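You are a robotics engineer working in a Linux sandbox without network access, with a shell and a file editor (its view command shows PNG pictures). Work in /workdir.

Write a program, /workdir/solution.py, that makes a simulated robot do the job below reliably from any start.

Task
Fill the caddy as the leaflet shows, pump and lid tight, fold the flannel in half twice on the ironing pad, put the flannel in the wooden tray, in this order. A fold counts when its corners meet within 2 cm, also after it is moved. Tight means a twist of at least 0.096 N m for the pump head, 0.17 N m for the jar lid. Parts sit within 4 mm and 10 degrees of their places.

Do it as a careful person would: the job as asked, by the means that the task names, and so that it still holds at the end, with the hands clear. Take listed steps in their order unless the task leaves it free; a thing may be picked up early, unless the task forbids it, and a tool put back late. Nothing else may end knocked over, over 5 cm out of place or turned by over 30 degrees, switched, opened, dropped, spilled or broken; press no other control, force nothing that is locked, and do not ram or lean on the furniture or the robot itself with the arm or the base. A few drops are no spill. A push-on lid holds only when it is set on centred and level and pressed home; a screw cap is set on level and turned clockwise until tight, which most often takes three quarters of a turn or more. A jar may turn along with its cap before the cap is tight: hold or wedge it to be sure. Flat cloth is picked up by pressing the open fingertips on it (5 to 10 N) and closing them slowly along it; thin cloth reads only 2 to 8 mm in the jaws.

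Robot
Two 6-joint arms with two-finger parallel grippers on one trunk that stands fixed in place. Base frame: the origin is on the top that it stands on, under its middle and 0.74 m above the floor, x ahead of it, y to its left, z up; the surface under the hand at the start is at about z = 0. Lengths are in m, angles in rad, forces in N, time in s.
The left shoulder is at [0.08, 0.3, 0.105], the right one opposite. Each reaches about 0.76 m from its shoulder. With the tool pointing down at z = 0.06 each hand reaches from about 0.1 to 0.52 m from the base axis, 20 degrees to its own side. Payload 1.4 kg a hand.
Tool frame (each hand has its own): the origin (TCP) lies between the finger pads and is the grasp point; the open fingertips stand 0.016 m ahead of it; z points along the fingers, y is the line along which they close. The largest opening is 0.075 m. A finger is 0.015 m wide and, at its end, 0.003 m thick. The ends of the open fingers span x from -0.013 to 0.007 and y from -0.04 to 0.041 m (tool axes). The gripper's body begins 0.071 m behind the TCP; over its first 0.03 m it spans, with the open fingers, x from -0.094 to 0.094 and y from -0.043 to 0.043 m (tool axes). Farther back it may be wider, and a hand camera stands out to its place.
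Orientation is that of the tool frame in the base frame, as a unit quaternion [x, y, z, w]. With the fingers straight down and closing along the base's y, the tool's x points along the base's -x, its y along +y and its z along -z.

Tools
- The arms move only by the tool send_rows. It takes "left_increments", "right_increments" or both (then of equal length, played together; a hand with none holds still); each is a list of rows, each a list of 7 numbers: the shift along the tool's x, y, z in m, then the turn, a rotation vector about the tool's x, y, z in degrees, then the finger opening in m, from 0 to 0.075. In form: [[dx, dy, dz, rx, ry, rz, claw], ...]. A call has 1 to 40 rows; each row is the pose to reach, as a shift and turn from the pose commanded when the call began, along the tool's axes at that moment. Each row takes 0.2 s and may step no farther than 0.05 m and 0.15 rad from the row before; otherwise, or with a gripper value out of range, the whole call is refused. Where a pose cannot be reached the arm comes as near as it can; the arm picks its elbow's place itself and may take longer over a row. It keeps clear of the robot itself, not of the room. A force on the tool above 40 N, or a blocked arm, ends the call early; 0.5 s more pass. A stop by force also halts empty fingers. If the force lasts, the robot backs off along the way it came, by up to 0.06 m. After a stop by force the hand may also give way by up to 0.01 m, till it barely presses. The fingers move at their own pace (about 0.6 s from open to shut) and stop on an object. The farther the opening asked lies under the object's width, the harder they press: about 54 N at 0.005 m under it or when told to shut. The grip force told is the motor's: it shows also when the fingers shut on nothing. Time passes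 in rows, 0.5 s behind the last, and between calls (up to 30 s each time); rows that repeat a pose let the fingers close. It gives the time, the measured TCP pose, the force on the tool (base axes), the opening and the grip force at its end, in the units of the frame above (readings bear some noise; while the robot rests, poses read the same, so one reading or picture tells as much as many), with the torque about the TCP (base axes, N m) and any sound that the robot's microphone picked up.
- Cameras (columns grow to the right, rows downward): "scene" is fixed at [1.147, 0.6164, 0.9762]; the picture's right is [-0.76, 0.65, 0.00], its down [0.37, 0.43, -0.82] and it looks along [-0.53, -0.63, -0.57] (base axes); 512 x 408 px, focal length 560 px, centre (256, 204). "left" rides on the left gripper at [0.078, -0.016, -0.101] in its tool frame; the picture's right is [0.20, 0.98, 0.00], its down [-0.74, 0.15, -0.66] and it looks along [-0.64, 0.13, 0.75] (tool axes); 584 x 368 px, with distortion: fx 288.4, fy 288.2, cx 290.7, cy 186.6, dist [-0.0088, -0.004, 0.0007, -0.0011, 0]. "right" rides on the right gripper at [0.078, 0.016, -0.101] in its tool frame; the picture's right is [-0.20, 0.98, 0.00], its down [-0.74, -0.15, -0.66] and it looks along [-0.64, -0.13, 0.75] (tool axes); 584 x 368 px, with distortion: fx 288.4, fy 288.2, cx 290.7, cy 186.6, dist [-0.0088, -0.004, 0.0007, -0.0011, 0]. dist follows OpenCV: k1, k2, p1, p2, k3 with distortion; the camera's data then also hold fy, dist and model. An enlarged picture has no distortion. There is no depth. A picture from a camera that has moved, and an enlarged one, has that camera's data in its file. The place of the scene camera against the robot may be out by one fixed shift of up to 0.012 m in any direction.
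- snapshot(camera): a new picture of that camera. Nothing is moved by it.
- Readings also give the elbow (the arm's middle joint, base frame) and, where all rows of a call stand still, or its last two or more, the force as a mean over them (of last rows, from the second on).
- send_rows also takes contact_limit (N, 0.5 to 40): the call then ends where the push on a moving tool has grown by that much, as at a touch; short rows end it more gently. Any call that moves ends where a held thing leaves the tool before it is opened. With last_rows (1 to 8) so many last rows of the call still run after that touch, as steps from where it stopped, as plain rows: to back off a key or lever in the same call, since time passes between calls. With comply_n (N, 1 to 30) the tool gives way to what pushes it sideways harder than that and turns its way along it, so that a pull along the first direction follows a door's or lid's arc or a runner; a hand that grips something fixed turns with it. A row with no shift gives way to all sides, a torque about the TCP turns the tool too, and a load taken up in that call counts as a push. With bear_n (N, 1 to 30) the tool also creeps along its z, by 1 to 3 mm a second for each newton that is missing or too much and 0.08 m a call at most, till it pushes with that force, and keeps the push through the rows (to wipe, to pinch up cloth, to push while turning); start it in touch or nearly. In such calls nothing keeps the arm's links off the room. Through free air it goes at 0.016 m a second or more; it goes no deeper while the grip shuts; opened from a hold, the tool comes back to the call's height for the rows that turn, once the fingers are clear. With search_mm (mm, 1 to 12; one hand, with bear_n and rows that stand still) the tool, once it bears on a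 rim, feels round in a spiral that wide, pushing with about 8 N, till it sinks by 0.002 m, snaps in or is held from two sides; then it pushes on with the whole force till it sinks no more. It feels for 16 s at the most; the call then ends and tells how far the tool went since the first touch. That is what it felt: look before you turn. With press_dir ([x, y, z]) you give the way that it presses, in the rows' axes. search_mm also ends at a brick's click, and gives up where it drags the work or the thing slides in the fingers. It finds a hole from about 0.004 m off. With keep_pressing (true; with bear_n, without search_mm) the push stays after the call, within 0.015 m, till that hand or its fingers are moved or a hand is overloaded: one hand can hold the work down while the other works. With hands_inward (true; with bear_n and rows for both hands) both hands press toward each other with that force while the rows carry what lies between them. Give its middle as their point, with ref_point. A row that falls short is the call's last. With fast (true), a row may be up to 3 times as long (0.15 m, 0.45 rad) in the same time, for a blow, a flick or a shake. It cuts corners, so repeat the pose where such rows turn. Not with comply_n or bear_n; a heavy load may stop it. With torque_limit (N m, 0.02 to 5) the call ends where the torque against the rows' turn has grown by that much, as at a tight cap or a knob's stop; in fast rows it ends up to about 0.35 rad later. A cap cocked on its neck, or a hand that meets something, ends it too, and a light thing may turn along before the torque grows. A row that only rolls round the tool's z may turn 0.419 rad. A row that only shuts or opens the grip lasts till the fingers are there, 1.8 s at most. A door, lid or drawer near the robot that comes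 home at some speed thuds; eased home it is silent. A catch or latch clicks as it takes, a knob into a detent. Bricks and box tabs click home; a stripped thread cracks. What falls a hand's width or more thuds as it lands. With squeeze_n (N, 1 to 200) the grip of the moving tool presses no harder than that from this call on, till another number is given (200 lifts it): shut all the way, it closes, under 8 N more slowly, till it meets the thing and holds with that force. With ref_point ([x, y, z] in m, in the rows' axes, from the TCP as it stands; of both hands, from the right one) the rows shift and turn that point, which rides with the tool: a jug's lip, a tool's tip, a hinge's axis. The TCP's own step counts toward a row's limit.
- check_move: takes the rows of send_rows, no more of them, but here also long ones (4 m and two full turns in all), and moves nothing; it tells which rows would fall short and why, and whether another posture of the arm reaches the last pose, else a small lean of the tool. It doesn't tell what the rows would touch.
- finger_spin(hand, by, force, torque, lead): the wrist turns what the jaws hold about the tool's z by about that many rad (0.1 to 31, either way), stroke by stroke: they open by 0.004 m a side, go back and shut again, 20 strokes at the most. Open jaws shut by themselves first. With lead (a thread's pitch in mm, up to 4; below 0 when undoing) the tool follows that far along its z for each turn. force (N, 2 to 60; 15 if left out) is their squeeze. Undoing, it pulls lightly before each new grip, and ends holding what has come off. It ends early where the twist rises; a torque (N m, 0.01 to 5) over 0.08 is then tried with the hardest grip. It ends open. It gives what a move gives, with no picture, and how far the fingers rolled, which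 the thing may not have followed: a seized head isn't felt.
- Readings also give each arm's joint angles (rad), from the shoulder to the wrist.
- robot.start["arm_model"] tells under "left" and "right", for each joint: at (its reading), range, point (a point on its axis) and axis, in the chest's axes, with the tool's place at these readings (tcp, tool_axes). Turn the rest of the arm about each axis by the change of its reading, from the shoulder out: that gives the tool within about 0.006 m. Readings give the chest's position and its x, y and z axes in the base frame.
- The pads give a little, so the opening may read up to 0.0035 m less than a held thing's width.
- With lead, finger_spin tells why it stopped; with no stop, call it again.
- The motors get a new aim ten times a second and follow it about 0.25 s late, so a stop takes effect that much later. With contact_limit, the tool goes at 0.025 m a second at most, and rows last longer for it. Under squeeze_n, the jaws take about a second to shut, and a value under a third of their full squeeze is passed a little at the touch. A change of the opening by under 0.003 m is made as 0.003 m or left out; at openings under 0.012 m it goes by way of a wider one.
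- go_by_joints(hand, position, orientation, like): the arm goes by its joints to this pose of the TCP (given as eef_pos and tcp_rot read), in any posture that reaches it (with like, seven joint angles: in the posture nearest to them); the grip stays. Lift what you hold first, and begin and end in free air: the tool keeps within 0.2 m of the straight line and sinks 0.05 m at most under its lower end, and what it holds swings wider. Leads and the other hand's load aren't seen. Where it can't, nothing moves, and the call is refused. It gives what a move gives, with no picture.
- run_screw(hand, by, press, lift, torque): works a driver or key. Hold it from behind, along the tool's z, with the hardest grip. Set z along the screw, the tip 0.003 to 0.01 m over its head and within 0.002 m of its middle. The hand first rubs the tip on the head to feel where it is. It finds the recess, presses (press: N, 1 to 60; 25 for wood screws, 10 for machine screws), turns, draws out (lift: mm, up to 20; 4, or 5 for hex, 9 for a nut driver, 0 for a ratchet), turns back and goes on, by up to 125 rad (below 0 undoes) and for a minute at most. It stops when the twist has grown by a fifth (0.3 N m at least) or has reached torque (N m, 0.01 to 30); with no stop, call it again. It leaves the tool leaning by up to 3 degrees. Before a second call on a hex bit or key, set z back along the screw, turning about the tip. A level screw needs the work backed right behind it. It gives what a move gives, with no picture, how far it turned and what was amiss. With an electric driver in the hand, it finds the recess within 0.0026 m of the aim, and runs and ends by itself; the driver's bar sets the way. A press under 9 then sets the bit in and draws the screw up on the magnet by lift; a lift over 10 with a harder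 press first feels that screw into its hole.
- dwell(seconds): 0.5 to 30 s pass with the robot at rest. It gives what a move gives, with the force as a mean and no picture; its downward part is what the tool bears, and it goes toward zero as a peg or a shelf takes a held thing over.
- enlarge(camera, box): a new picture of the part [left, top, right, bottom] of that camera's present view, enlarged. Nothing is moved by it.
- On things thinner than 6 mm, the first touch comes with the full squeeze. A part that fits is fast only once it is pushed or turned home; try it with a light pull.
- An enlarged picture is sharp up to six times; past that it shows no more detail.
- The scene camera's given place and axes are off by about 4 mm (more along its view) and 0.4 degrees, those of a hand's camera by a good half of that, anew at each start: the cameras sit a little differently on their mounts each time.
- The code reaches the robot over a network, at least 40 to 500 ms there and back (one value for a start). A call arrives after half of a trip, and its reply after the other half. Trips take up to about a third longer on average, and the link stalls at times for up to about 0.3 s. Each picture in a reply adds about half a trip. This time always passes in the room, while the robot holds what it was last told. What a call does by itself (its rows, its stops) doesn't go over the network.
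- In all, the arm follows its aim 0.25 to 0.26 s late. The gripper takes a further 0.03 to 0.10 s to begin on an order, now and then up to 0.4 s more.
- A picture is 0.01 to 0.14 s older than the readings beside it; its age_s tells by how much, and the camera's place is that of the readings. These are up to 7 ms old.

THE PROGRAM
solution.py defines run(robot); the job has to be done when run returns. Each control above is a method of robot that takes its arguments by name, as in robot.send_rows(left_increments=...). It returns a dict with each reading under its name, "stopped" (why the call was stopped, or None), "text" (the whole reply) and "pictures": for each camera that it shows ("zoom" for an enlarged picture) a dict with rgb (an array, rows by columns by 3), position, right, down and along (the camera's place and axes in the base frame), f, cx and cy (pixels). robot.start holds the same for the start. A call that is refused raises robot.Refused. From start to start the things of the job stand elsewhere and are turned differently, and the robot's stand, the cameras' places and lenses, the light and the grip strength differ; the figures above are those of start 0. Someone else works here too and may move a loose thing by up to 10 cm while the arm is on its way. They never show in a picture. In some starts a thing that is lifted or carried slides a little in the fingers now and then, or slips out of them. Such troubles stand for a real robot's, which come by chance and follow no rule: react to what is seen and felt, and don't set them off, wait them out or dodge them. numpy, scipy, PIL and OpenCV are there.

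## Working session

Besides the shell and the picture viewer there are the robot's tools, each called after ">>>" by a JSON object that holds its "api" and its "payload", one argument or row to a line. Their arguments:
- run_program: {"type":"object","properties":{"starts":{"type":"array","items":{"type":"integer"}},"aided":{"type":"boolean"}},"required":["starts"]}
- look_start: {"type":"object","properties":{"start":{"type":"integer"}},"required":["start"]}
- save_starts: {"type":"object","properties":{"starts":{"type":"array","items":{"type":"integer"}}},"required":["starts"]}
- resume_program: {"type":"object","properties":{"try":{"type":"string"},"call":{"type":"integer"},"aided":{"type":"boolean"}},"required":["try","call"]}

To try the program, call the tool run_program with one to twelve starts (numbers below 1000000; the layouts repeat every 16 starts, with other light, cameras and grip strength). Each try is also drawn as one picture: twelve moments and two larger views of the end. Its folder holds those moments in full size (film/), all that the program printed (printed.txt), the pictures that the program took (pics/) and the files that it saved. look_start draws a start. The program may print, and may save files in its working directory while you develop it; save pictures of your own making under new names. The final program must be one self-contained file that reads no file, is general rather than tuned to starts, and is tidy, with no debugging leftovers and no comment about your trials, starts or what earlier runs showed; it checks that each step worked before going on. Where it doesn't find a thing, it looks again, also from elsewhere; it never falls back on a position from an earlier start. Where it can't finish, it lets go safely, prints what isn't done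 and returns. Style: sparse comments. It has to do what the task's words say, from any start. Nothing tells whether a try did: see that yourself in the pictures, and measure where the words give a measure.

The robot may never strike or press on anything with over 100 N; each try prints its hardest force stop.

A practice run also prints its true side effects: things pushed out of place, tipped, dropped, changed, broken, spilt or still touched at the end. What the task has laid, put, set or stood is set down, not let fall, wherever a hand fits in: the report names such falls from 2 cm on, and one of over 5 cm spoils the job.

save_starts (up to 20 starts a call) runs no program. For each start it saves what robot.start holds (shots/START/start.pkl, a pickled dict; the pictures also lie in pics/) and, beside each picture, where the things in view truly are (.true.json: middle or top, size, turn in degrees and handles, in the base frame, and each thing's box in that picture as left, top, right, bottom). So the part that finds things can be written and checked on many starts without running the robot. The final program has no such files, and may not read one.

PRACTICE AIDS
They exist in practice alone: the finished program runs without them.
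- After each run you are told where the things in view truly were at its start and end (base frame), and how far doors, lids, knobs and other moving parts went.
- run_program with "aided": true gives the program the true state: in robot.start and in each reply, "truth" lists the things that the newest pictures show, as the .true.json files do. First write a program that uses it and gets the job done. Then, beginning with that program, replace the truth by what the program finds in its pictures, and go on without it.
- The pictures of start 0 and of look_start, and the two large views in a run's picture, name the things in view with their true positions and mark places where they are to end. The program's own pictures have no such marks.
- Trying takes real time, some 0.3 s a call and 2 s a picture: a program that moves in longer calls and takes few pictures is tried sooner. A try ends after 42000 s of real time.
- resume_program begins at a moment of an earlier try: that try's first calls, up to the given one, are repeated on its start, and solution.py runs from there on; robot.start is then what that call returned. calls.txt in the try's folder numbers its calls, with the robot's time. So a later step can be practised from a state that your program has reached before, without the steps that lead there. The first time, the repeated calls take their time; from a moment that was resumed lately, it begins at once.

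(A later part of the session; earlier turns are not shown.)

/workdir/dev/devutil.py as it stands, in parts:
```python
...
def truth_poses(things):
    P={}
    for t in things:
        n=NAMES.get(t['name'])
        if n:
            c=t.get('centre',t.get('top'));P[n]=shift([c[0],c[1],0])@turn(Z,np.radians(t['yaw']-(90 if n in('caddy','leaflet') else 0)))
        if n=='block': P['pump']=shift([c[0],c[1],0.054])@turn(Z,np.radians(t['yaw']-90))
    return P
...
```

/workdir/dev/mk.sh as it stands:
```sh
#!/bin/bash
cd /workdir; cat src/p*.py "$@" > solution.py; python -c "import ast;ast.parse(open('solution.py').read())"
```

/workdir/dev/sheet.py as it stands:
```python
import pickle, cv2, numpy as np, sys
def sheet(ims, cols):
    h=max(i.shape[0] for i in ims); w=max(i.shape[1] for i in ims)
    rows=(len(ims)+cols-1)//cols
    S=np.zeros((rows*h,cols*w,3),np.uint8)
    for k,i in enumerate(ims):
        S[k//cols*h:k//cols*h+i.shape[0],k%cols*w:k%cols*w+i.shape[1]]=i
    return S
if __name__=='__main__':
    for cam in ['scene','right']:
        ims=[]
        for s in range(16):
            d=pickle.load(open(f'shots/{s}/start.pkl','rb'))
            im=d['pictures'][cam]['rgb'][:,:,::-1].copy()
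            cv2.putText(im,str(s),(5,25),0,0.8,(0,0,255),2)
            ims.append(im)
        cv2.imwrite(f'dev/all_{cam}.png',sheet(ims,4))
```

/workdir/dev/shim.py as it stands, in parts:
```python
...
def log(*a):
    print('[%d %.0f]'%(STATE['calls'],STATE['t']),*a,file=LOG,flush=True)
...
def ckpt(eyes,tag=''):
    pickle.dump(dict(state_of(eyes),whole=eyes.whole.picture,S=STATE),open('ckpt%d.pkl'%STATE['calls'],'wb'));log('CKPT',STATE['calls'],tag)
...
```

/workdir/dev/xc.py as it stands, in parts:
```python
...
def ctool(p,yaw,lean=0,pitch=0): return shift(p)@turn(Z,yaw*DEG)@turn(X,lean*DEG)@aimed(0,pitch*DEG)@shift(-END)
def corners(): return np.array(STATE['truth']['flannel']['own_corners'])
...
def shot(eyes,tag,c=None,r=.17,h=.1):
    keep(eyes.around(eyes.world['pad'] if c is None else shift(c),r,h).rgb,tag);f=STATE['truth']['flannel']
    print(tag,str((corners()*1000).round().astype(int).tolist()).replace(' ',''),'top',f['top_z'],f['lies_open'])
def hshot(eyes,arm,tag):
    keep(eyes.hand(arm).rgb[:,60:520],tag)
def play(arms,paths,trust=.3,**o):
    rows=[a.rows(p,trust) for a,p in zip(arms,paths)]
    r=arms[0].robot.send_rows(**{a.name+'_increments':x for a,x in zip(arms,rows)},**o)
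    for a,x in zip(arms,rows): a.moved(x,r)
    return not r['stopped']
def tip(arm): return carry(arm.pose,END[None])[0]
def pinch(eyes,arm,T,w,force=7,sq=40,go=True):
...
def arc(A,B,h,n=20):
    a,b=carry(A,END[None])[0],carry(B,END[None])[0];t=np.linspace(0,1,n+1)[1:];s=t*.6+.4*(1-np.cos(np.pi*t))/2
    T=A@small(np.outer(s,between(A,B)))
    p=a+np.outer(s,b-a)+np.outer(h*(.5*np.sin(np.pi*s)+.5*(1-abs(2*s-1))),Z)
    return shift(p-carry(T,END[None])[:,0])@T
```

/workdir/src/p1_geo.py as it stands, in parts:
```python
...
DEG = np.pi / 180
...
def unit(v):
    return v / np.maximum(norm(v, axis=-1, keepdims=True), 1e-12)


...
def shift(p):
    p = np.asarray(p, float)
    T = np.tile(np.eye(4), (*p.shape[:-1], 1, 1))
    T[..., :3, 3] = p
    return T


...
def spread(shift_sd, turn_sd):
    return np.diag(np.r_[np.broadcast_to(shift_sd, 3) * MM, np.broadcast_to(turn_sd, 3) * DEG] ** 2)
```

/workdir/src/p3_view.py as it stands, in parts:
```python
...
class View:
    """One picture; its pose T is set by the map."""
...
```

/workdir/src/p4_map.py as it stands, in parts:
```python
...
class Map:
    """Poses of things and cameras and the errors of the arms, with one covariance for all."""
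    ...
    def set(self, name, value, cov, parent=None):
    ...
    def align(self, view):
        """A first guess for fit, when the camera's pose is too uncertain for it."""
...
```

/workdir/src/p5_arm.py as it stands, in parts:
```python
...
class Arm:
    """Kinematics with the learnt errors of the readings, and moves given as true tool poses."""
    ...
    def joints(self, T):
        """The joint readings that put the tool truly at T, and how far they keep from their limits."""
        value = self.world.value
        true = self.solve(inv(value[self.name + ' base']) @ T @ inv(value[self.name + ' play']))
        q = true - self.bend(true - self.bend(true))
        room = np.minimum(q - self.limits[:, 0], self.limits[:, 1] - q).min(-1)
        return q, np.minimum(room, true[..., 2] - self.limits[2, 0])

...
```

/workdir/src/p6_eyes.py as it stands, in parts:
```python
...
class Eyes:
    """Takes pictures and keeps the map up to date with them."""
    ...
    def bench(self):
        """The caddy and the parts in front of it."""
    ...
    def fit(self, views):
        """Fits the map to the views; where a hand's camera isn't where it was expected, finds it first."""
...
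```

View /workdir/dev/s.jpg

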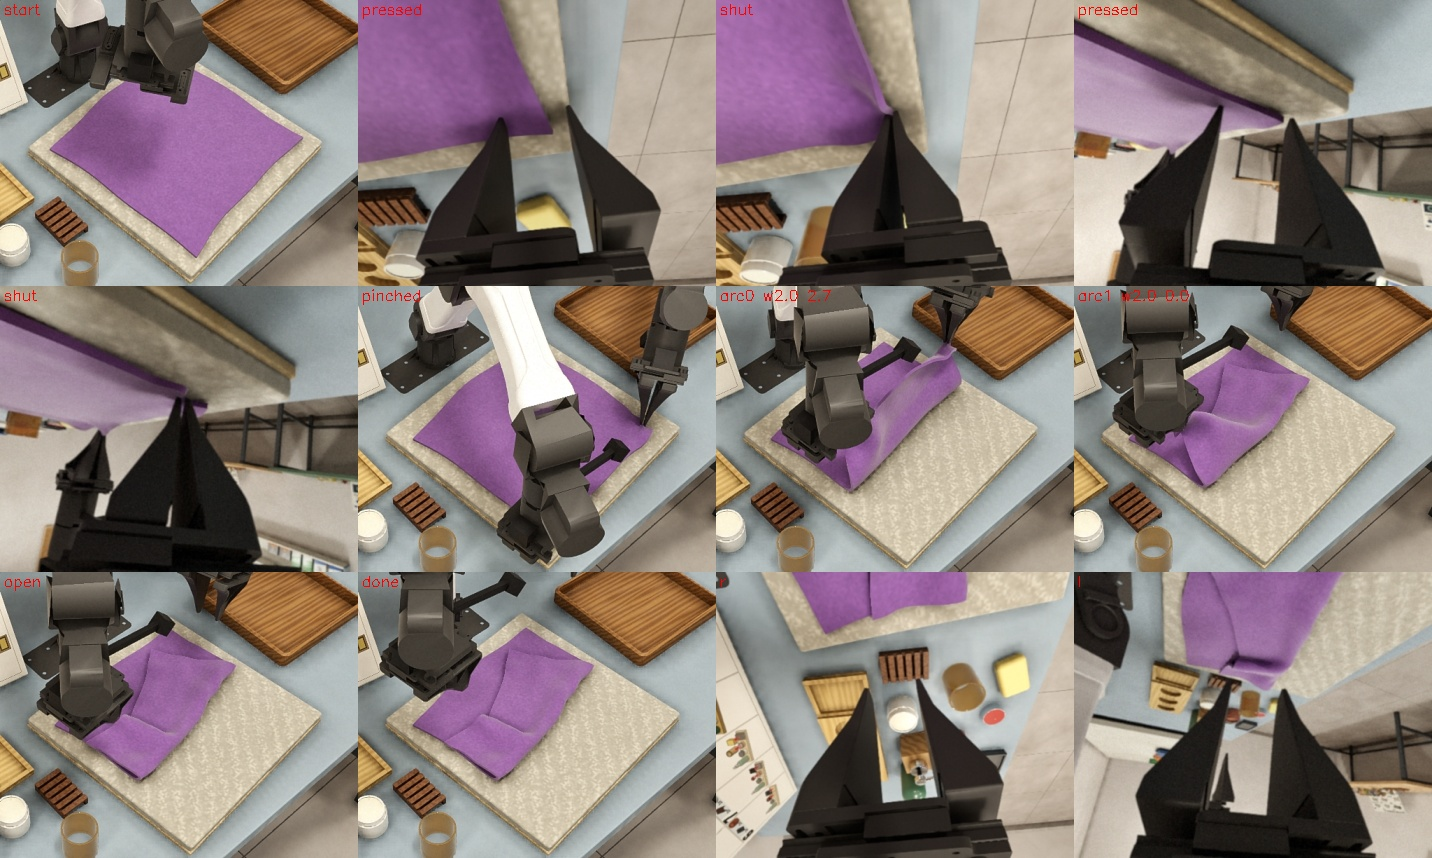

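```bash
cd /workdir && ls runs/013_start1/pics | tr '\n' ' '; grep -E "send_rows" runs/013_start1/log.txt | cut -c1-200 | sed -n '4,16p'; python - <<'E'
import cv2,glob,sys,numpy as np
sys.path.insert(0,'dev')
from sheet import sheet
fs=sorted(glob.glob('runs/013_start1/pics/*'))
ims=[]
for f in fs:
    if 'right' in f or 'left' in f:
        n=int(f.split('/')[-1][:3])
        if n<=28 and n>9:
            im=cv2.imread(f)[90:210,230:400];ims.append(cv2.resize(im,None,fx=2.5,fy=2.5,interpolation=cv2.INTER_CUBIC));print(f)
cv2.imwrite('dev/v.png',sheet(ims,3))
E
```

```text
010_zoom.json 010_zoom.png 011_zoom.json 011_zoom.png 013_right.json 013_right.png 014_zoom.json 014_zoom.png 019_right.json 019_right.png 022_right.json 022_right.png 024_left.json 024_left.png 026_zoom.json 026_zoom.png 032_left.json 032_left.png 035_left.json 035_left.png 036_zoom.json 036_zoom.png 038_zoom.json 038_zoom.png 041_zoom.json 041_zoom.png 043_zoom.json 043_zoom.png 045_zoom.json 045_zoom.png 046_right.json 046_right.png 047_left.json 047_left.png [14 22]    send_rows 6 {'bear_n': 7, 'press_dir': [0.06, -0.09, 0.99], 'squeeze_n': 40} r p[ 448.1 -422.1   45.3] F[ 1.3 -0.5  5.2] M[0.   0.17 0.02] w40.0 g0  
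[16 26]    send_rows 3 {'bear_n': 7, 'press_dir': [0.06, -0.09, 0.99]} r p[ 449.9 -420.7   44.6] F[0.7 0.6 7.2] M[0.   0.1  0.03] w2.0 g52  
[18 30]    send_rows 19 {} l p[ 408.1 -155.9   79.8] F[ 5.8 -4.9  0.9] M[0.03 0.08 0.  ] w40.0 g0  
[21 35]    send_rows 8 {} l p[ 401.4 -155.7   47.4] F[ 2.6 -1.   0.7] M[ 0.    0.04 -0.04] w40.0 g0  
[22 36]    send_rows 1 {} l p[ 401.2 -155.6   47.2] F[0.  0.3 0.3] M[ 0.    0.03 -0.01] w40.0 g0  
[23 37]    send_rows 1 {} l p[ 400.9 -155.9   48.8] F[ 1.6 -0.6  0.3] M[-0.01 -0.01 -0.05] w40.0 g0  
[24 39]    send_rows 6 {'bear_n': 7, 'press_dir': [0.61, 0.02, 0.79], 'squeeze_n': 40} l p[ 401.3 -158.1   45.6] F[ 0.9 -0.1  3.6] M[ 0.    0.03 -0.06] w40.0 g0  
[26 42]    send_rows 3 {'bear_n': 7, 'press_dir': [0.63, 0.02, 0.78]} l p[ 401.9 -163.4   44.5] F[ 1.3 -3.   7. ] M[0.04 0.06 0.04] w2.9 g53  
[29 45]    send_rows 10 {} l p[ 277.5 -171.6  136.4] F[-2.1  4.3 -3.8] M[-0.04  0.01  0.06] w2.7 g53 r p[ 318.9 -437.8  144.5] F[-3.3  2.2 -2.8] M[-0.01 -0.05  0.01] w2.0 g51  
[31 47]    send_rows 10 {} l p[ 234.7 -175.1  132.6] F[0.2 1.1 0.4] M[0.02 0.01 0.01] w0.0 g40 r p[ 272.3 -446.1  134.9] F[-0.7  0.8 -1.2] M[0.   0.01 0.02] w2.0 g52 stopped in row 3 (left hand): the 
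[33 49]    send_rows 4 {} l p[ 235.  -175.   132.8] F[ 1.6  0.4 -0.2] M[0.   0.01 0.02] w30.0 g0 r p[ 272.4 -446.   134.9] F[-0.5  0.8  0.1] M[-0.01  0.03 -0.01] w29.9 g0  
[35 51]    send_rows 5 {} l p[ 214.9 -172.5  205.8] F[-0.5  3.8 -1. ] M[-0.08  0.01 -0.01] w30.0 g0 r p[ 259.4 -455.9  201.3] F[ 0.7  1.4 -2.2] M[-0.15 -0.11 -0.02] w29.9 g0  right hand out of reach, Traceback (most recent call last):
  File "<stdin>", line 10, in <module>
TypeError: 'NoneType' object is not subscriptable
```

View /workdir/dev/v.png

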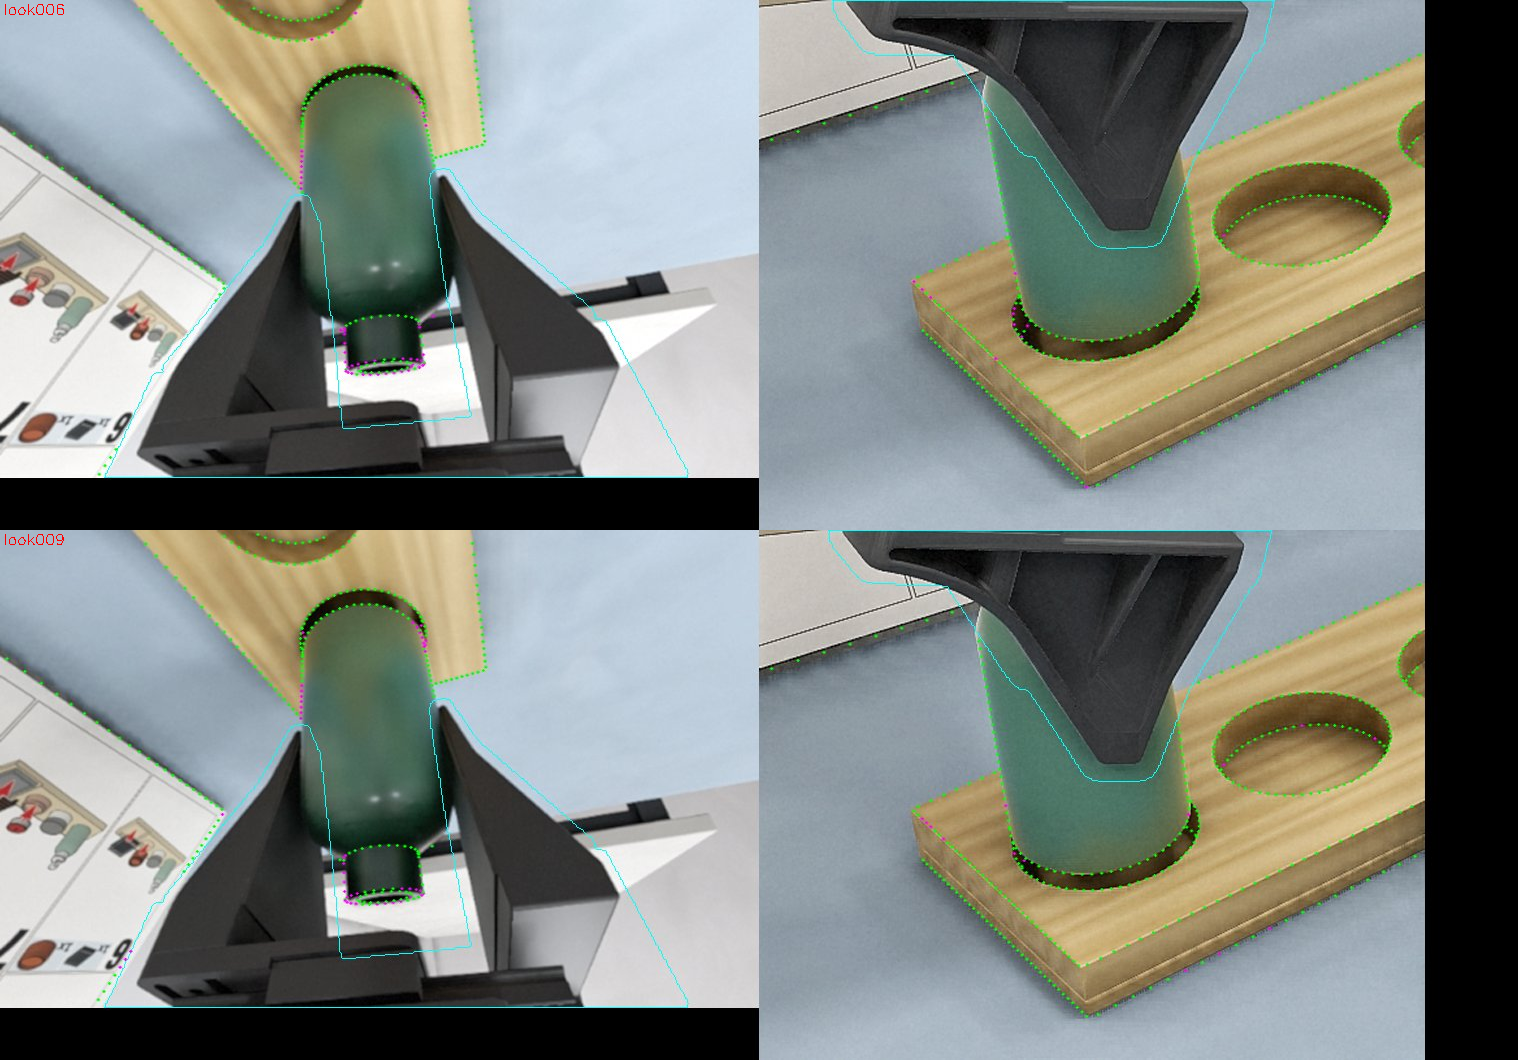

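```bash
cd /workdir && python - <<'E'
import cv2,glob,sys,numpy as np
sys.path.insert(0,'dev')
from sheet import sheet
ims=[]
for f in ['019_right','022_right','032_left','035_left']:
    im=cv2.imread('runs/013_start1/pics/%s.png'%f)[95:195,220:370];ims.append(cv2.resize(im,None,fx=2.6,fy=2.6,interpolation=cv2.INTER_CUBIC))
im=cv2.imread('runs/013_start1/pics/038_zoom.png');ims.append(cv2.resize(im[40:170,300:495],None,fx=2,fy=2,interpolation=cv2.INTER_CUBIC))
im=cv2.imread('runs/013_start1/pics/036_zoom.png');ims.append(cv2.resize(im[120:250,300:495],None,fx=2,fy=2,interpolation=cv2.INTER_CUBIC))
cv2.imwrite('dev/v.png',sheet(ims,3))
E
cat runs/013_start1/calls.txt | head -40 | tr '\n' ';'
```

```text
1 1.2 s enlarge;2 1.9 s enlarge;3 11.6 s send_rows;4 11.7 s enlarge;5 12.0 s snapshot;6 12.7 s snapshot;7 13.6 s enlarge;8 14.0 s enlarge;9 16.6 s send_rows;10 16.8 s snapshot;11 17.1 s enlarge;12 19.8 s send_rows;13 20.6 s send_rows;14 22.5 s send_rows;15 22.7 s snapshot;16 25.5 s send_rows;17 25.7 s snapshot;18 30.4 s send_rows;19 30.6 s snapshot;20 30.9 s enlarge;21 35.2 s send_rows;22 36.1 s send_rows;23 36.9 s send_rows;24 38.8 s send_rows;25 39.0 s snapshot;26 41.8 s send_rows;27 42.0 s snapshot;28 42.2 s enlarge;29 45.1 s send_rows;30 45.3 s enlarge;31 47.2 s send_rows;32 47.4 s enlarge;33 49.2 s send_rows;34 49.4 s enlarge;35 51.2 s send_rows;36 51.4 s enlarge;37 51.6 s snapshot;38 51.9 s snapshot;
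```

View /workdir/dev/v.png

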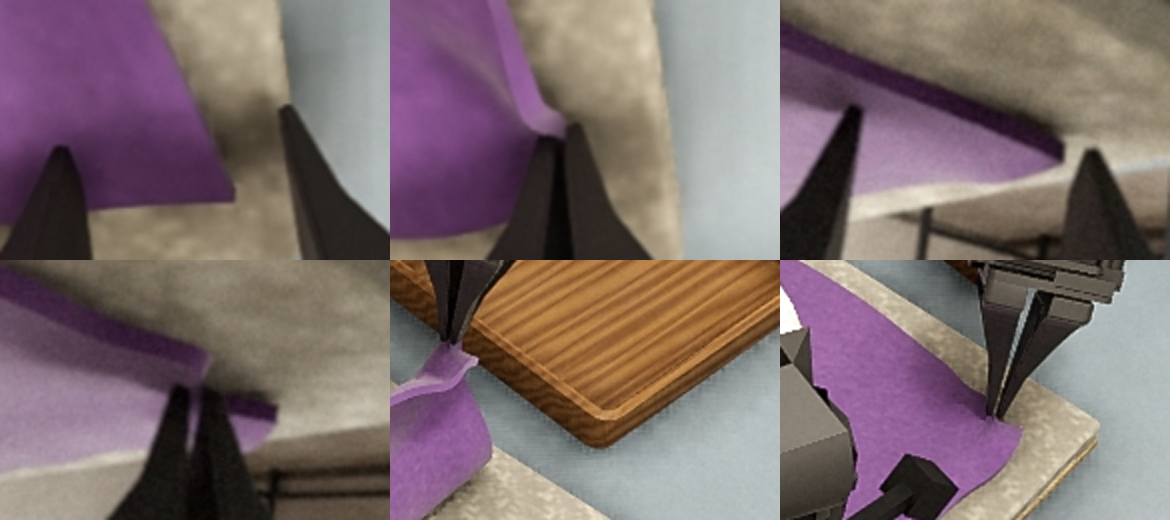

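```bash
cd /workdir && cat >> dev/xc.py <<'E'
def quick(robot):
    world=Map();eyes=Eyes(robot,world);R,L=Arm(robot,'right',world),Arm(robot,'left',world)
    P=truth_poses(list(STATE['truth'].values()))
    for n,T in P.items():
        if n!='pump': world.set(n,T,spread((1,1,.03),(.02,.02,1)))
    views=[eyes.bench(),View(R.reply['pictures']['right'],R.lens)]
    world.fit(views,world.align(views[1]))
    return world,eyes,R,L
def least_pitch(arm,p,yaw,lean=0,room=.3):
    for pitch in range(0,46,2):
        for s in (1,-1):
            if arm.joints(ctool(p,yaw,lean,s*pitch))[1]>room: return s*pitch
    return 45
E
cat > dev/x3.py <<'E'
def experiment(robot):
    world,eyes,R,L=quick(robot)
    c=corners();c[:,2]=.026
    V={324:0,297:1,319:2,293:3}[int(round(STATE['truth']['flannel']['centre'][0]*1000))]
    u=unit(c[0]-c[3]);v=unit(c[1]-c[0]);y0=np.arctan2(u[1],u[0])/DEG
    w,inu,inv_,yr,yl,short=[(.04,.024,.015,-90,-90,.025),(.06,.025,.015,-90,-90,.03),(.05,.02,.02,-135,-45,.02),(.03,.018,.012,-90,-90,.015)][V]
    p=[c[0]-inu*u+inv_*v,c[1]-inu*u-inv_*v]
    A=[ctool(q,y0+y,0,least_pitch(a,q,y0+y)) for a,q,y in zip((R,L),p,(yr,yl))]
    pinch(eyes,R,A[0],w);pinch(eyes,L,A[1],w);shot(eyes,'pinched V%d'%V)
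    c=corners();c[:,2]=.034
    p=[c[3]+short*u+(inv_+.003)*v,c[2]+short*u-(inv_+.003)*v]
    B=[ctool(q,y0+y,-20,least_pitch(a,q,y0+y,-20)) for a,q,y in zip((R,L),p,(yr,yl))]
    log('z',B[0][:3,2],B[1][:3,2],A[1][:3,2])
    slack=np.outer(np.sin(np.linspace(0,np.pi,21)[1:])**.5*.01,v)
    paths=[shift(s*slack)@arc(a.pose,e,.1) for a,e,s in zip((R,L),B,(1,-1))]
    for k in range(2):
        play((R,L),[p[10*k:10*k+10] for p in paths]);shot(eyes,'arc%d w%.1f %.1f'%(k,R.width*1000,L.width*1000))
    print('tips',tip(R),tip(L))
    for a in (R,L): a.claw=.04;a.gripping=False
    play((R,L),[[a.pose]*4 for a in (R,L)]);shot(eyes,'open')
    play((R,L),[[shift(k*(.012*Z-.003*u))@a.pose for k in range(1,6)] for a in (R,L)]);shot(eyes,'done');hshot(eyes,R,'r');hshot(eyes,L,'l');ckpt(eyes)
E
dev/mk.sh dev/devutil.py dev/shim.py dev/xc.py dev/x3.py
```

```text
(no output)
```

>>> {"api": "run_program", "payload": {
  "starts": [0,1,2,3],
  "aided": true
}}

```text
start 0: the program ran to its end; ended at 57 s after 32 calls; force stops 0; side effects: none; picture: runs/014_start0/film.png
truly, at the start (base frame, m): dispenser bottle middle [0.331, -0.718, 0.049], turned 115.0 degrees; hand cream jar middle [0.336, -0.536, 0.021], turned 95.0 degrees; tealight holder middle [0.423, -0.653, 0.017], turned 89.0 degrees; red tealight middle [0.422, -0.572, 0.008], turned 62.0 degrees; amber glass shade middle [0.423, -0.491, 0.028], turned 89.0 degrees; soap dish middle [0.496, -0.669, 0.008], turned -173.0 degrees; slatted soap rest middle [0.335, -0.472, 0.008], turned 90.0 degrees; honey soap middle [0.495, -0.511, 0.011], turned 171.0 degrees; pump head middle [0.351, -0.62, 0.051], turned 95.0 degrees; jar lid middle [0.415, -0.771, 0.007], turned 91.0 degrees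; flannel middle [0.324, -0.249, 0.025], its own corners [[0.48, -0.384, 0.026], [0.459, -0.103, 0.027], [0.176, -0.119, 0.025], [0.197, -0.4, 0.025]], 100% lying open; ironing pad top [0.325, -0.25, 0.022], turned 92.0 degrees; wooden tray top [0.231, 0.061, 0.005], turned 82.0 degrees; bamboo caddy middle [0.23, -0.615, 0.009], turned 90.0 degrees; caddy leaflet middle [0.059, -0.654, 0.133], turned 90.0 degrees; pump block middle [0.344, -0.621, 0.027], turned 95.0 degrees
truly, at the end (base frame, m): dispenser bottle middle [0.331, -0.718, 0.049], turned 115.0 degrees; hand cream jar middle [0.336, -0.536, 0.021], turned 95.0 degrees; tealight holder middle [0.423, -0.653, 0.017], turned 89.0 degrees; red tealight middle [0.422, -0.572, 0.008], turned 62.0 degrees; amber glass shade middle [0.423, -0.491, 0.028], turned 89.0 degrees; soap dish middle [0.496, -0.669, 0.008], turned -173.0 degrees; slatted soap rest middle [0.335, -0.472, 0.008], turned 90.0 degrees; honey soap middle [0.495, -0.511, 0.011], turned 171.0 degrees; pump head middle [0.351, -0.62, 0.051], turned 95.0 degrees; jar lid middle [0.415, -0.771, 0.007], turned 91.0 degrees; flannel middle [0.294, -0.263, 0.029], its own corners [[0.256, -0.407, 0.04], [0.432, -0.206, 0.028], [0.197, -0.122, 0.025], [0.224, -0.4, 0.025]], 65% lying open; ironing pad top [0.325, -0.25, 0.022], turned 92.0 degrees; wooden tray top [0.231, 0.061, 0.005], turned 82.0 degrees; ironing pad middle [0.325, -0.25, 0.011], turned 92.0 degrees; wooden tray middle [0.231, 0.061, 0.015], turned 82.0 degrees; bamboo caddy middle [0.23, -0.615, 0.009], turned 90.0 degrees
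right tip [-0.   0.1  1.3] [ 1.6  0.6 -0.5] w 3.6
left tip [-0.3  0.1  2.5] [ 0.1 -4.6 -1.3] w 0.0
pinched V0 [[457,-386,23],[463,-128,35],[194,-122,25],[219,-401,25]] top 0.035 0.98
arc0 w3.6 0.0 [[354,-379,107],[467,-162,28],[194,-122,25],[219,-402,25]] top 0.119 0.81
arc1 w3.6 0.0 [[248,-396,33],[433,-205,28],[194,-122,25],[219,-402,25]] top 0.047 0.66
tips [ 0.2466 -0.3818  0.0397] [ 0.2202 -0.1388  0.0345]
open [[256,-401,30],[432,-206,28],[198,-122,25],[224,-400,25]] top 0.046 0.64
done [[256,-407,40],[432,-206,28],[197,-122,25],[224,-400,25]] top 0.048 0.65

start 1: the program ran to its end; ended at 44 s after 31 calls; force stops 0; side effects: none; picture: runs/014_start1/film.png
truly, at the start (base frame, m): dispenser bottle middle [0.283, -0.778, 0.049], turned 113.0 degrees; hand cream jar middle [0.275, -0.604, 0.021], turned 82.0 degrees; tealight holder middle [0.37, -0.695, 0.017], turned 90.0 degrees; red tealight middle [0.434, -0.636, 0.008], turned 73.0 degrees; amber glass shade middle [0.367, -0.556, 0.028], turned 75.0 degrees; soap dish middle [0.455, -0.785, 0.008], turned 179.0 degrees; slatted soap rest middle [0.285, -0.522, 0.008], turned 90.0 degrees; honey soap middle [0.448, -0.557, 0.011], turned -158.0 degrees; pump head middle [0.301, -0.697, 0.051], turned 98.0 degrees; jar lid middle [0.382, -0.774, 0.007], turned 91.0 degrees; flannel middle [0.297, -0.3, 0.025], its own corners [[0.462, -0.425, 0.026], [0.424, -0.146, 0.027], [0.142, -0.18, 0.025], [0.181, -0.459, 0.025]], 100% lying open; ironing pad top [0.299, -0.301, 0.022], turned 95.0 degrees; wooden tray top [0.23, 0.028, 0.005], turned 89.0 degrees; bamboo caddy middle [0.18, -0.665, 0.009], turned 90.0 degrees; caddy leaflet middle [-0.06, -0.607, 0.133], turned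 81.0 degrees; pump block middle [0.295, -0.698, 0.027], turned 98.0 degrees
truly, at the end (base frame, m): dispenser bottle middle [0.283, -0.778, 0.049], turned 113.0 degrees; hand cream jar middle [0.275, -0.604, 0.021], turned 82.0 degrees; tealight holder middle [0.37, -0.695, 0.017], turned 90.0 degrees; red tealight middle [0.434, -0.636, 0.008], turned 73.0 degrees; amber glass shade middle [0.367, -0.556, 0.028], turned 75.0 degrees; soap dish middle [0.455, -0.785, 0.008], turned 179.0 degrees; slatted soap rest middle [0.285, -0.522, 0.008], turned 90.0 degrees; honey soap middle [0.448, -0.557, 0.011], turned -158.0 degrees; pump head middle [0.301, -0.697, 0.051], turned 98.0 degrees; jar lid middle [0.382, -0.774, 0.007], turned 91.0 degrees; flannel middle [0.235, -0.306, 0.028], its own corners [[0.185, -0.449, 0.031], [0.146, -0.187, 0.032], [0.164, -0.176, 0.025], [0.194, -0.455, 0.025]], 52% lying open; ironing pad top [0.299, -0.301, 0.022], turned 95.0 degrees; wooden tray top [0.23, 0.028, 0.005], turned 89.0 degrees; ironing pad middle [0.299, -0.301, 0.011], turned 95.0 degrees; wooden tray middle [0.23, 0.028, 0.015], turned 89.0 degrees; bamboo caddy middle [0.18, -0.665, 0.009], turned 90.0 degrees
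right tip [ 1.   0.1 -0.8] [-7.1  1.6 -1.4] w 4.3
left tip [ 0.1 -0.2  4.3] [-3.6 -6.2 -0.6] w 4.9
pinched V1 [[432,-426,25],[396,-158,23],[166,-175,25],[191,-455,25]] top 0.042 0.94
arc0 w4.2 4.8 [[336,-423,106],[295,-154,81],[165,-175,25],[191,-455,25]] top 0.121 0.62
arc1 w4.2 4.8 [[222,-443,35],[204,-176,39],[164,-176,25],[191,-455,25]] top 0.057 0.51
tips [ 0.2167 -0.4328  0.0396] [ 0.2046 -0.192   0.0439]
open [[205,-446,52],[197,-181,64],[165,-176,25],[195,-455,25]] top 0.064 0.51
done [[185,-449,31],[146,-187,32],[164,-176,25],[194,-455,25]] top 0.047 0.52

start 2: the program ran to its end; ended at 55 s after 31 calls; force stops 0; side effects: none; picture: runs/014_start2/film.png
truly, at the start (base frame, m): dispenser bottle middle [0.325, -0.729, 0.049], turned 102.0 degrees; hand cream jar middle [0.349, -0.558, 0.021], turned 85.0 degrees; tealight holder middle [0.42, -0.645, 0.017], turned 90.0 degrees; red tealight middle [0.42, -0.585, 0.008], turned 90.0 degrees; amber glass shade middle [0.433, -0.519, 0.028], turned 72.0 degrees; soap dish middle [0.504, -0.678, 0.008], turned 171.0 degrees; slatted soap rest middle [0.344, -0.487, 0.008], turned 85.0 degrees; honey soap middle [0.51, -0.549, 0.011], turned -178.0 degrees; pump head middle [0.345, -0.637, 0.051], turned 105.0 degrees; jar lid middle [0.416, -0.758, 0.007], turned 69.0 degrees; flannel middle [0.319, -0.263, 0.025], its own corners [[0.473, -0.4, 0.026], [0.458, -0.119, 0.027], [0.174, -0.13, 0.025], [0.19, -0.411, 0.025]], 100% lying open; ironing pad top [0.321, -0.264, 0.022], turned 91.0 degrees; wooden tray top [0.23, 0.053, 0.005], turned 79.0 degrees; bamboo caddy middle [0.23, -0.615, 0.009], turned 90.0 degrees; pump block middle [0.339, -0.638, 0.027], turned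 105.0 degrees; caddy leaflet middle [-0.012, -0.643, 0.133], turned 91.0 degrees
truly, at the end (base frame, m): dispenser bottle middle [0.325, -0.729, 0.049], turned 102.0 degrees; hand cream jar middle [0.349, -0.558, 0.021], turned 85.0 degrees; tealight holder middle [0.42, -0.645, 0.017], turned 90.0 degrees; red tealight middle [0.42, -0.585, 0.008], turned 90.0 degrees; amber glass shade middle [0.433, -0.519, 0.028], turned 72.0 degrees; soap dish middle [0.504, -0.678, 0.008], turned 171.0 degrees; slatted soap rest middle [0.344, -0.487, 0.008], turned 85.0 degrees; honey soap middle [0.51, -0.549, 0.011], turned -178.0 degrees; pump head middle [0.345, -0.637, 0.051], turned 105.0 degrees; jar lid middle [0.416, -0.758, 0.007], turned 69.0 degrees; flannel middle [0.294, -0.258, 0.029], its own corners [[0.454, -0.304, 0.026], [0.276, -0.109, 0.025], [0.19, -0.141, 0.025], [0.212, -0.421, 0.025]], 71% lying open; ironing pad top [0.321, -0.264, 0.022], turned 91.0 degrees; ironing pad middle [0.321, -0.264, 0.011], turned 91.0 degrees; wooden tray middle [0.23, 0.053, 0.015], turned 79.0 degrees; pump block middle [0.339, -0.638, 0.027], turned 105.0 degrees; bamboo caddy middle [0.23, -0.615, 0.009], turned 90.0 degrees
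right tip [ 1.  -0.1  7.4] [-0.8  6.2  2.2] w 0.0
left tip [ 1.4 -0.5  3.9] [ -2.7 -10.9  -1.7] w 4.3
pinched V2 [[481,-394,26],[440,-162,26],[190,-141,25],[209,-421,25]] top 0.037 0.98
arc0 w0.0 4.2 [[466,-323,26],[321,-150,78],[190,-141,25],[211,-421,25]] top 0.097 0.76
arc1 w0.0 4.1 [[454,-304,26],[301,-160,108],[190,-141,25],[212,-421,25]] top 0.127 0.7
tips [ 0.3333 -0.3767  0.1213] [ 0.2983 -0.1499  0.1148]
open [[454,-304,26],[276,-109,25],[190,-141,25],[212,-421,25]] top 0.05 0.71
done [[454,-304,26],[276,-109,25],[190,-141,25],[212,-421,25]] top 0.05 0.71

start 3: the program ran to its end; ended at 46 s after 30 calls; force stops 0; side effects: none; picture: runs/014_start3/film.png
truly, at the start (base frame, m): dispenser bottle middle [0.351, -0.719, 0.049], turned 86.0 degrees; hand cream jar middle [0.326, -0.539, 0.021], turned 94.0 degrees; tealight holder middle [0.42, -0.645, 0.017], turned 90.0 degrees; red tealight middle [0.42, -0.585, 0.008], turned 90.0 degrees; amber glass shade middle [0.429, -0.517, 0.028], turned 86.0 degrees; soap dish middle [0.497, -0.669, 0.008], turned 178.0 degrees; slatted soap rest middle [0.345, -0.467, 0.008], turned 88.0 degrees; honey soap middle [0.505, -0.552, 0.011], turned 168.0 degrees; pump head middle [0.342, -0.618, 0.051], turned 81.0 degrees; jar lid middle [0.448, -0.753, 0.007], turned 89.0 degrees; flannel middle [0.293, -0.262, 0.025], its own corners [[0.444, -0.402, 0.026], [0.434, -0.121, 0.027], [0.15, -0.127, 0.025], [0.16, -0.408, 0.025]], 100% lying open; ironing pad top [0.294, -0.263, 0.022], turned 90.0 degrees; wooden tray top [0.255, 0.064, 0.005], turned 81.0 degrees; bamboo caddy middle [0.23, -0.615, 0.009], turned 90.0 degrees; pump block middle [0.336, -0.617, 0.027], turned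 81.0 degrees; caddy leaflet middle [-0.015, -0.64, 0.133], turned 81.0 degrees
truly, at the end (base frame, m): dispenser bottle middle [0.351, -0.719, 0.049], turned 86.0 degrees; hand cream jar middle [0.326, -0.539, 0.021], turned 94.0 degrees; tealight holder middle [0.42, -0.645, 0.017], turned 90.0 degrees; red tealight middle [0.42, -0.585, 0.008], turned 90.0 degrees; amber glass shade middle [0.429, -0.517, 0.028], turned 86.0 degrees; soap dish middle [0.497, -0.669, 0.008], turned 178.0 degrees; slatted soap rest middle [0.345, -0.467, 0.008], turned 88.0 degrees; honey soap middle [0.505, -0.552, 0.011], turned 168.0 degrees; pump head middle [0.342, -0.618, 0.051], turned 81.0 degrees; jar lid middle [0.448, -0.753, 0.007], turned 89.0 degrees; flannel middle [0.295, -0.261, 0.025], its own corners [[0.443, -0.401, 0.026], [0.428, -0.122, 0.026], [0.16, -0.128, 0.025], [0.166, -0.407, 0.025]], 100% lying open; ironing pad top [0.294, -0.263, 0.022], turned 90.0 degrees; wooden tray top [0.255, 0.064, 0.005], turned 81.0 degrees; ironing pad middle [0.294, -0.263, 0.011], turned 90.0 degrees; wooden tray middle [0.255, 0.064, 0.015], turned 81.0 degrees; bamboo caddy middle [0.23, -0.615, 0.009], turned 90.0 degrees
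right tip [ 0.1 -0.1 -0.9] [-1.8  0.9 -0.4] w 0.0
left tip [ 0.1 -0.2  2.6] [-0.3 -2.6 -0.9] w 0.0
pinched V3 [[442,-401,25],[434,-122,25],[155,-127,25],[165,-408,25]] top 0.026 1.0
arc0 w0.0 0.0 [[443,-401,26],[428,-122,26],[154,-127,25],[165,-408,25]] top 0.027 1.0
arc1 w0.0 0.0 [[443,-401,26],[428,-122,26],[154,-127,25],[165,-408,25]] top 0.027 1.0
tips [ 0.1769 -0.3931  0.0372] [ 0.1707 -0.1408  0.034 ]
open [[443,-401,26],[428,-122,26],[166,-126,25],[166,-407,25]] top 0.029 1.0
done [[443,-401,26],[428,-122,26],[160,-128,25],[166,-407,25]] top 0.027 1.0
```

```bash
cd /workdir; grep -E "stopped|\] z " runs/014*/log.txt | cut -c1-250; python - <<'E'
import cv2,numpy as np
rows=[]
for s in range(4):
    im=cv2.imread('/workdir/runs/014_start%d/shots.jpg'%s);c=lambda k:im[k//4*286:k//4*286+286,k%4*358:k%4*358+358]
    rows.append(np.hstack([c(k) for k in (5,8,9,10)]))
cv2.imwrite('dev/v.png',np.vstack(rows))
E
```

```text
runs/014_start0/log.txt:[22 44] z [-0.3415 -0.0193 -0.9397] [-0.3127 -0.2938 -0.9033] [ 0.0282 -0.4992 -0.866 ]
runs/014_start1/log.txt:[21 33] z [-0.3395 -0.0411 -0.9397] [-0.278  -0.3781 -0.883 ] [ 0.0637 -0.5261 -0.848 ]
runs/014_start2/log.txt:[21 44] z [-0.6577 -0.3548 -0.6645] [-0.1805 -0.2978 -0.9374] [ 0.367  -0.3396 -0.866 ]
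runs/014_start3/log.txt:[20 36] z [-0.3419 -0.0072 -0.9397] [-0.3229 -0.2825 -0.9033] [ 0.0106 -0.4999 -0.866 ]
```

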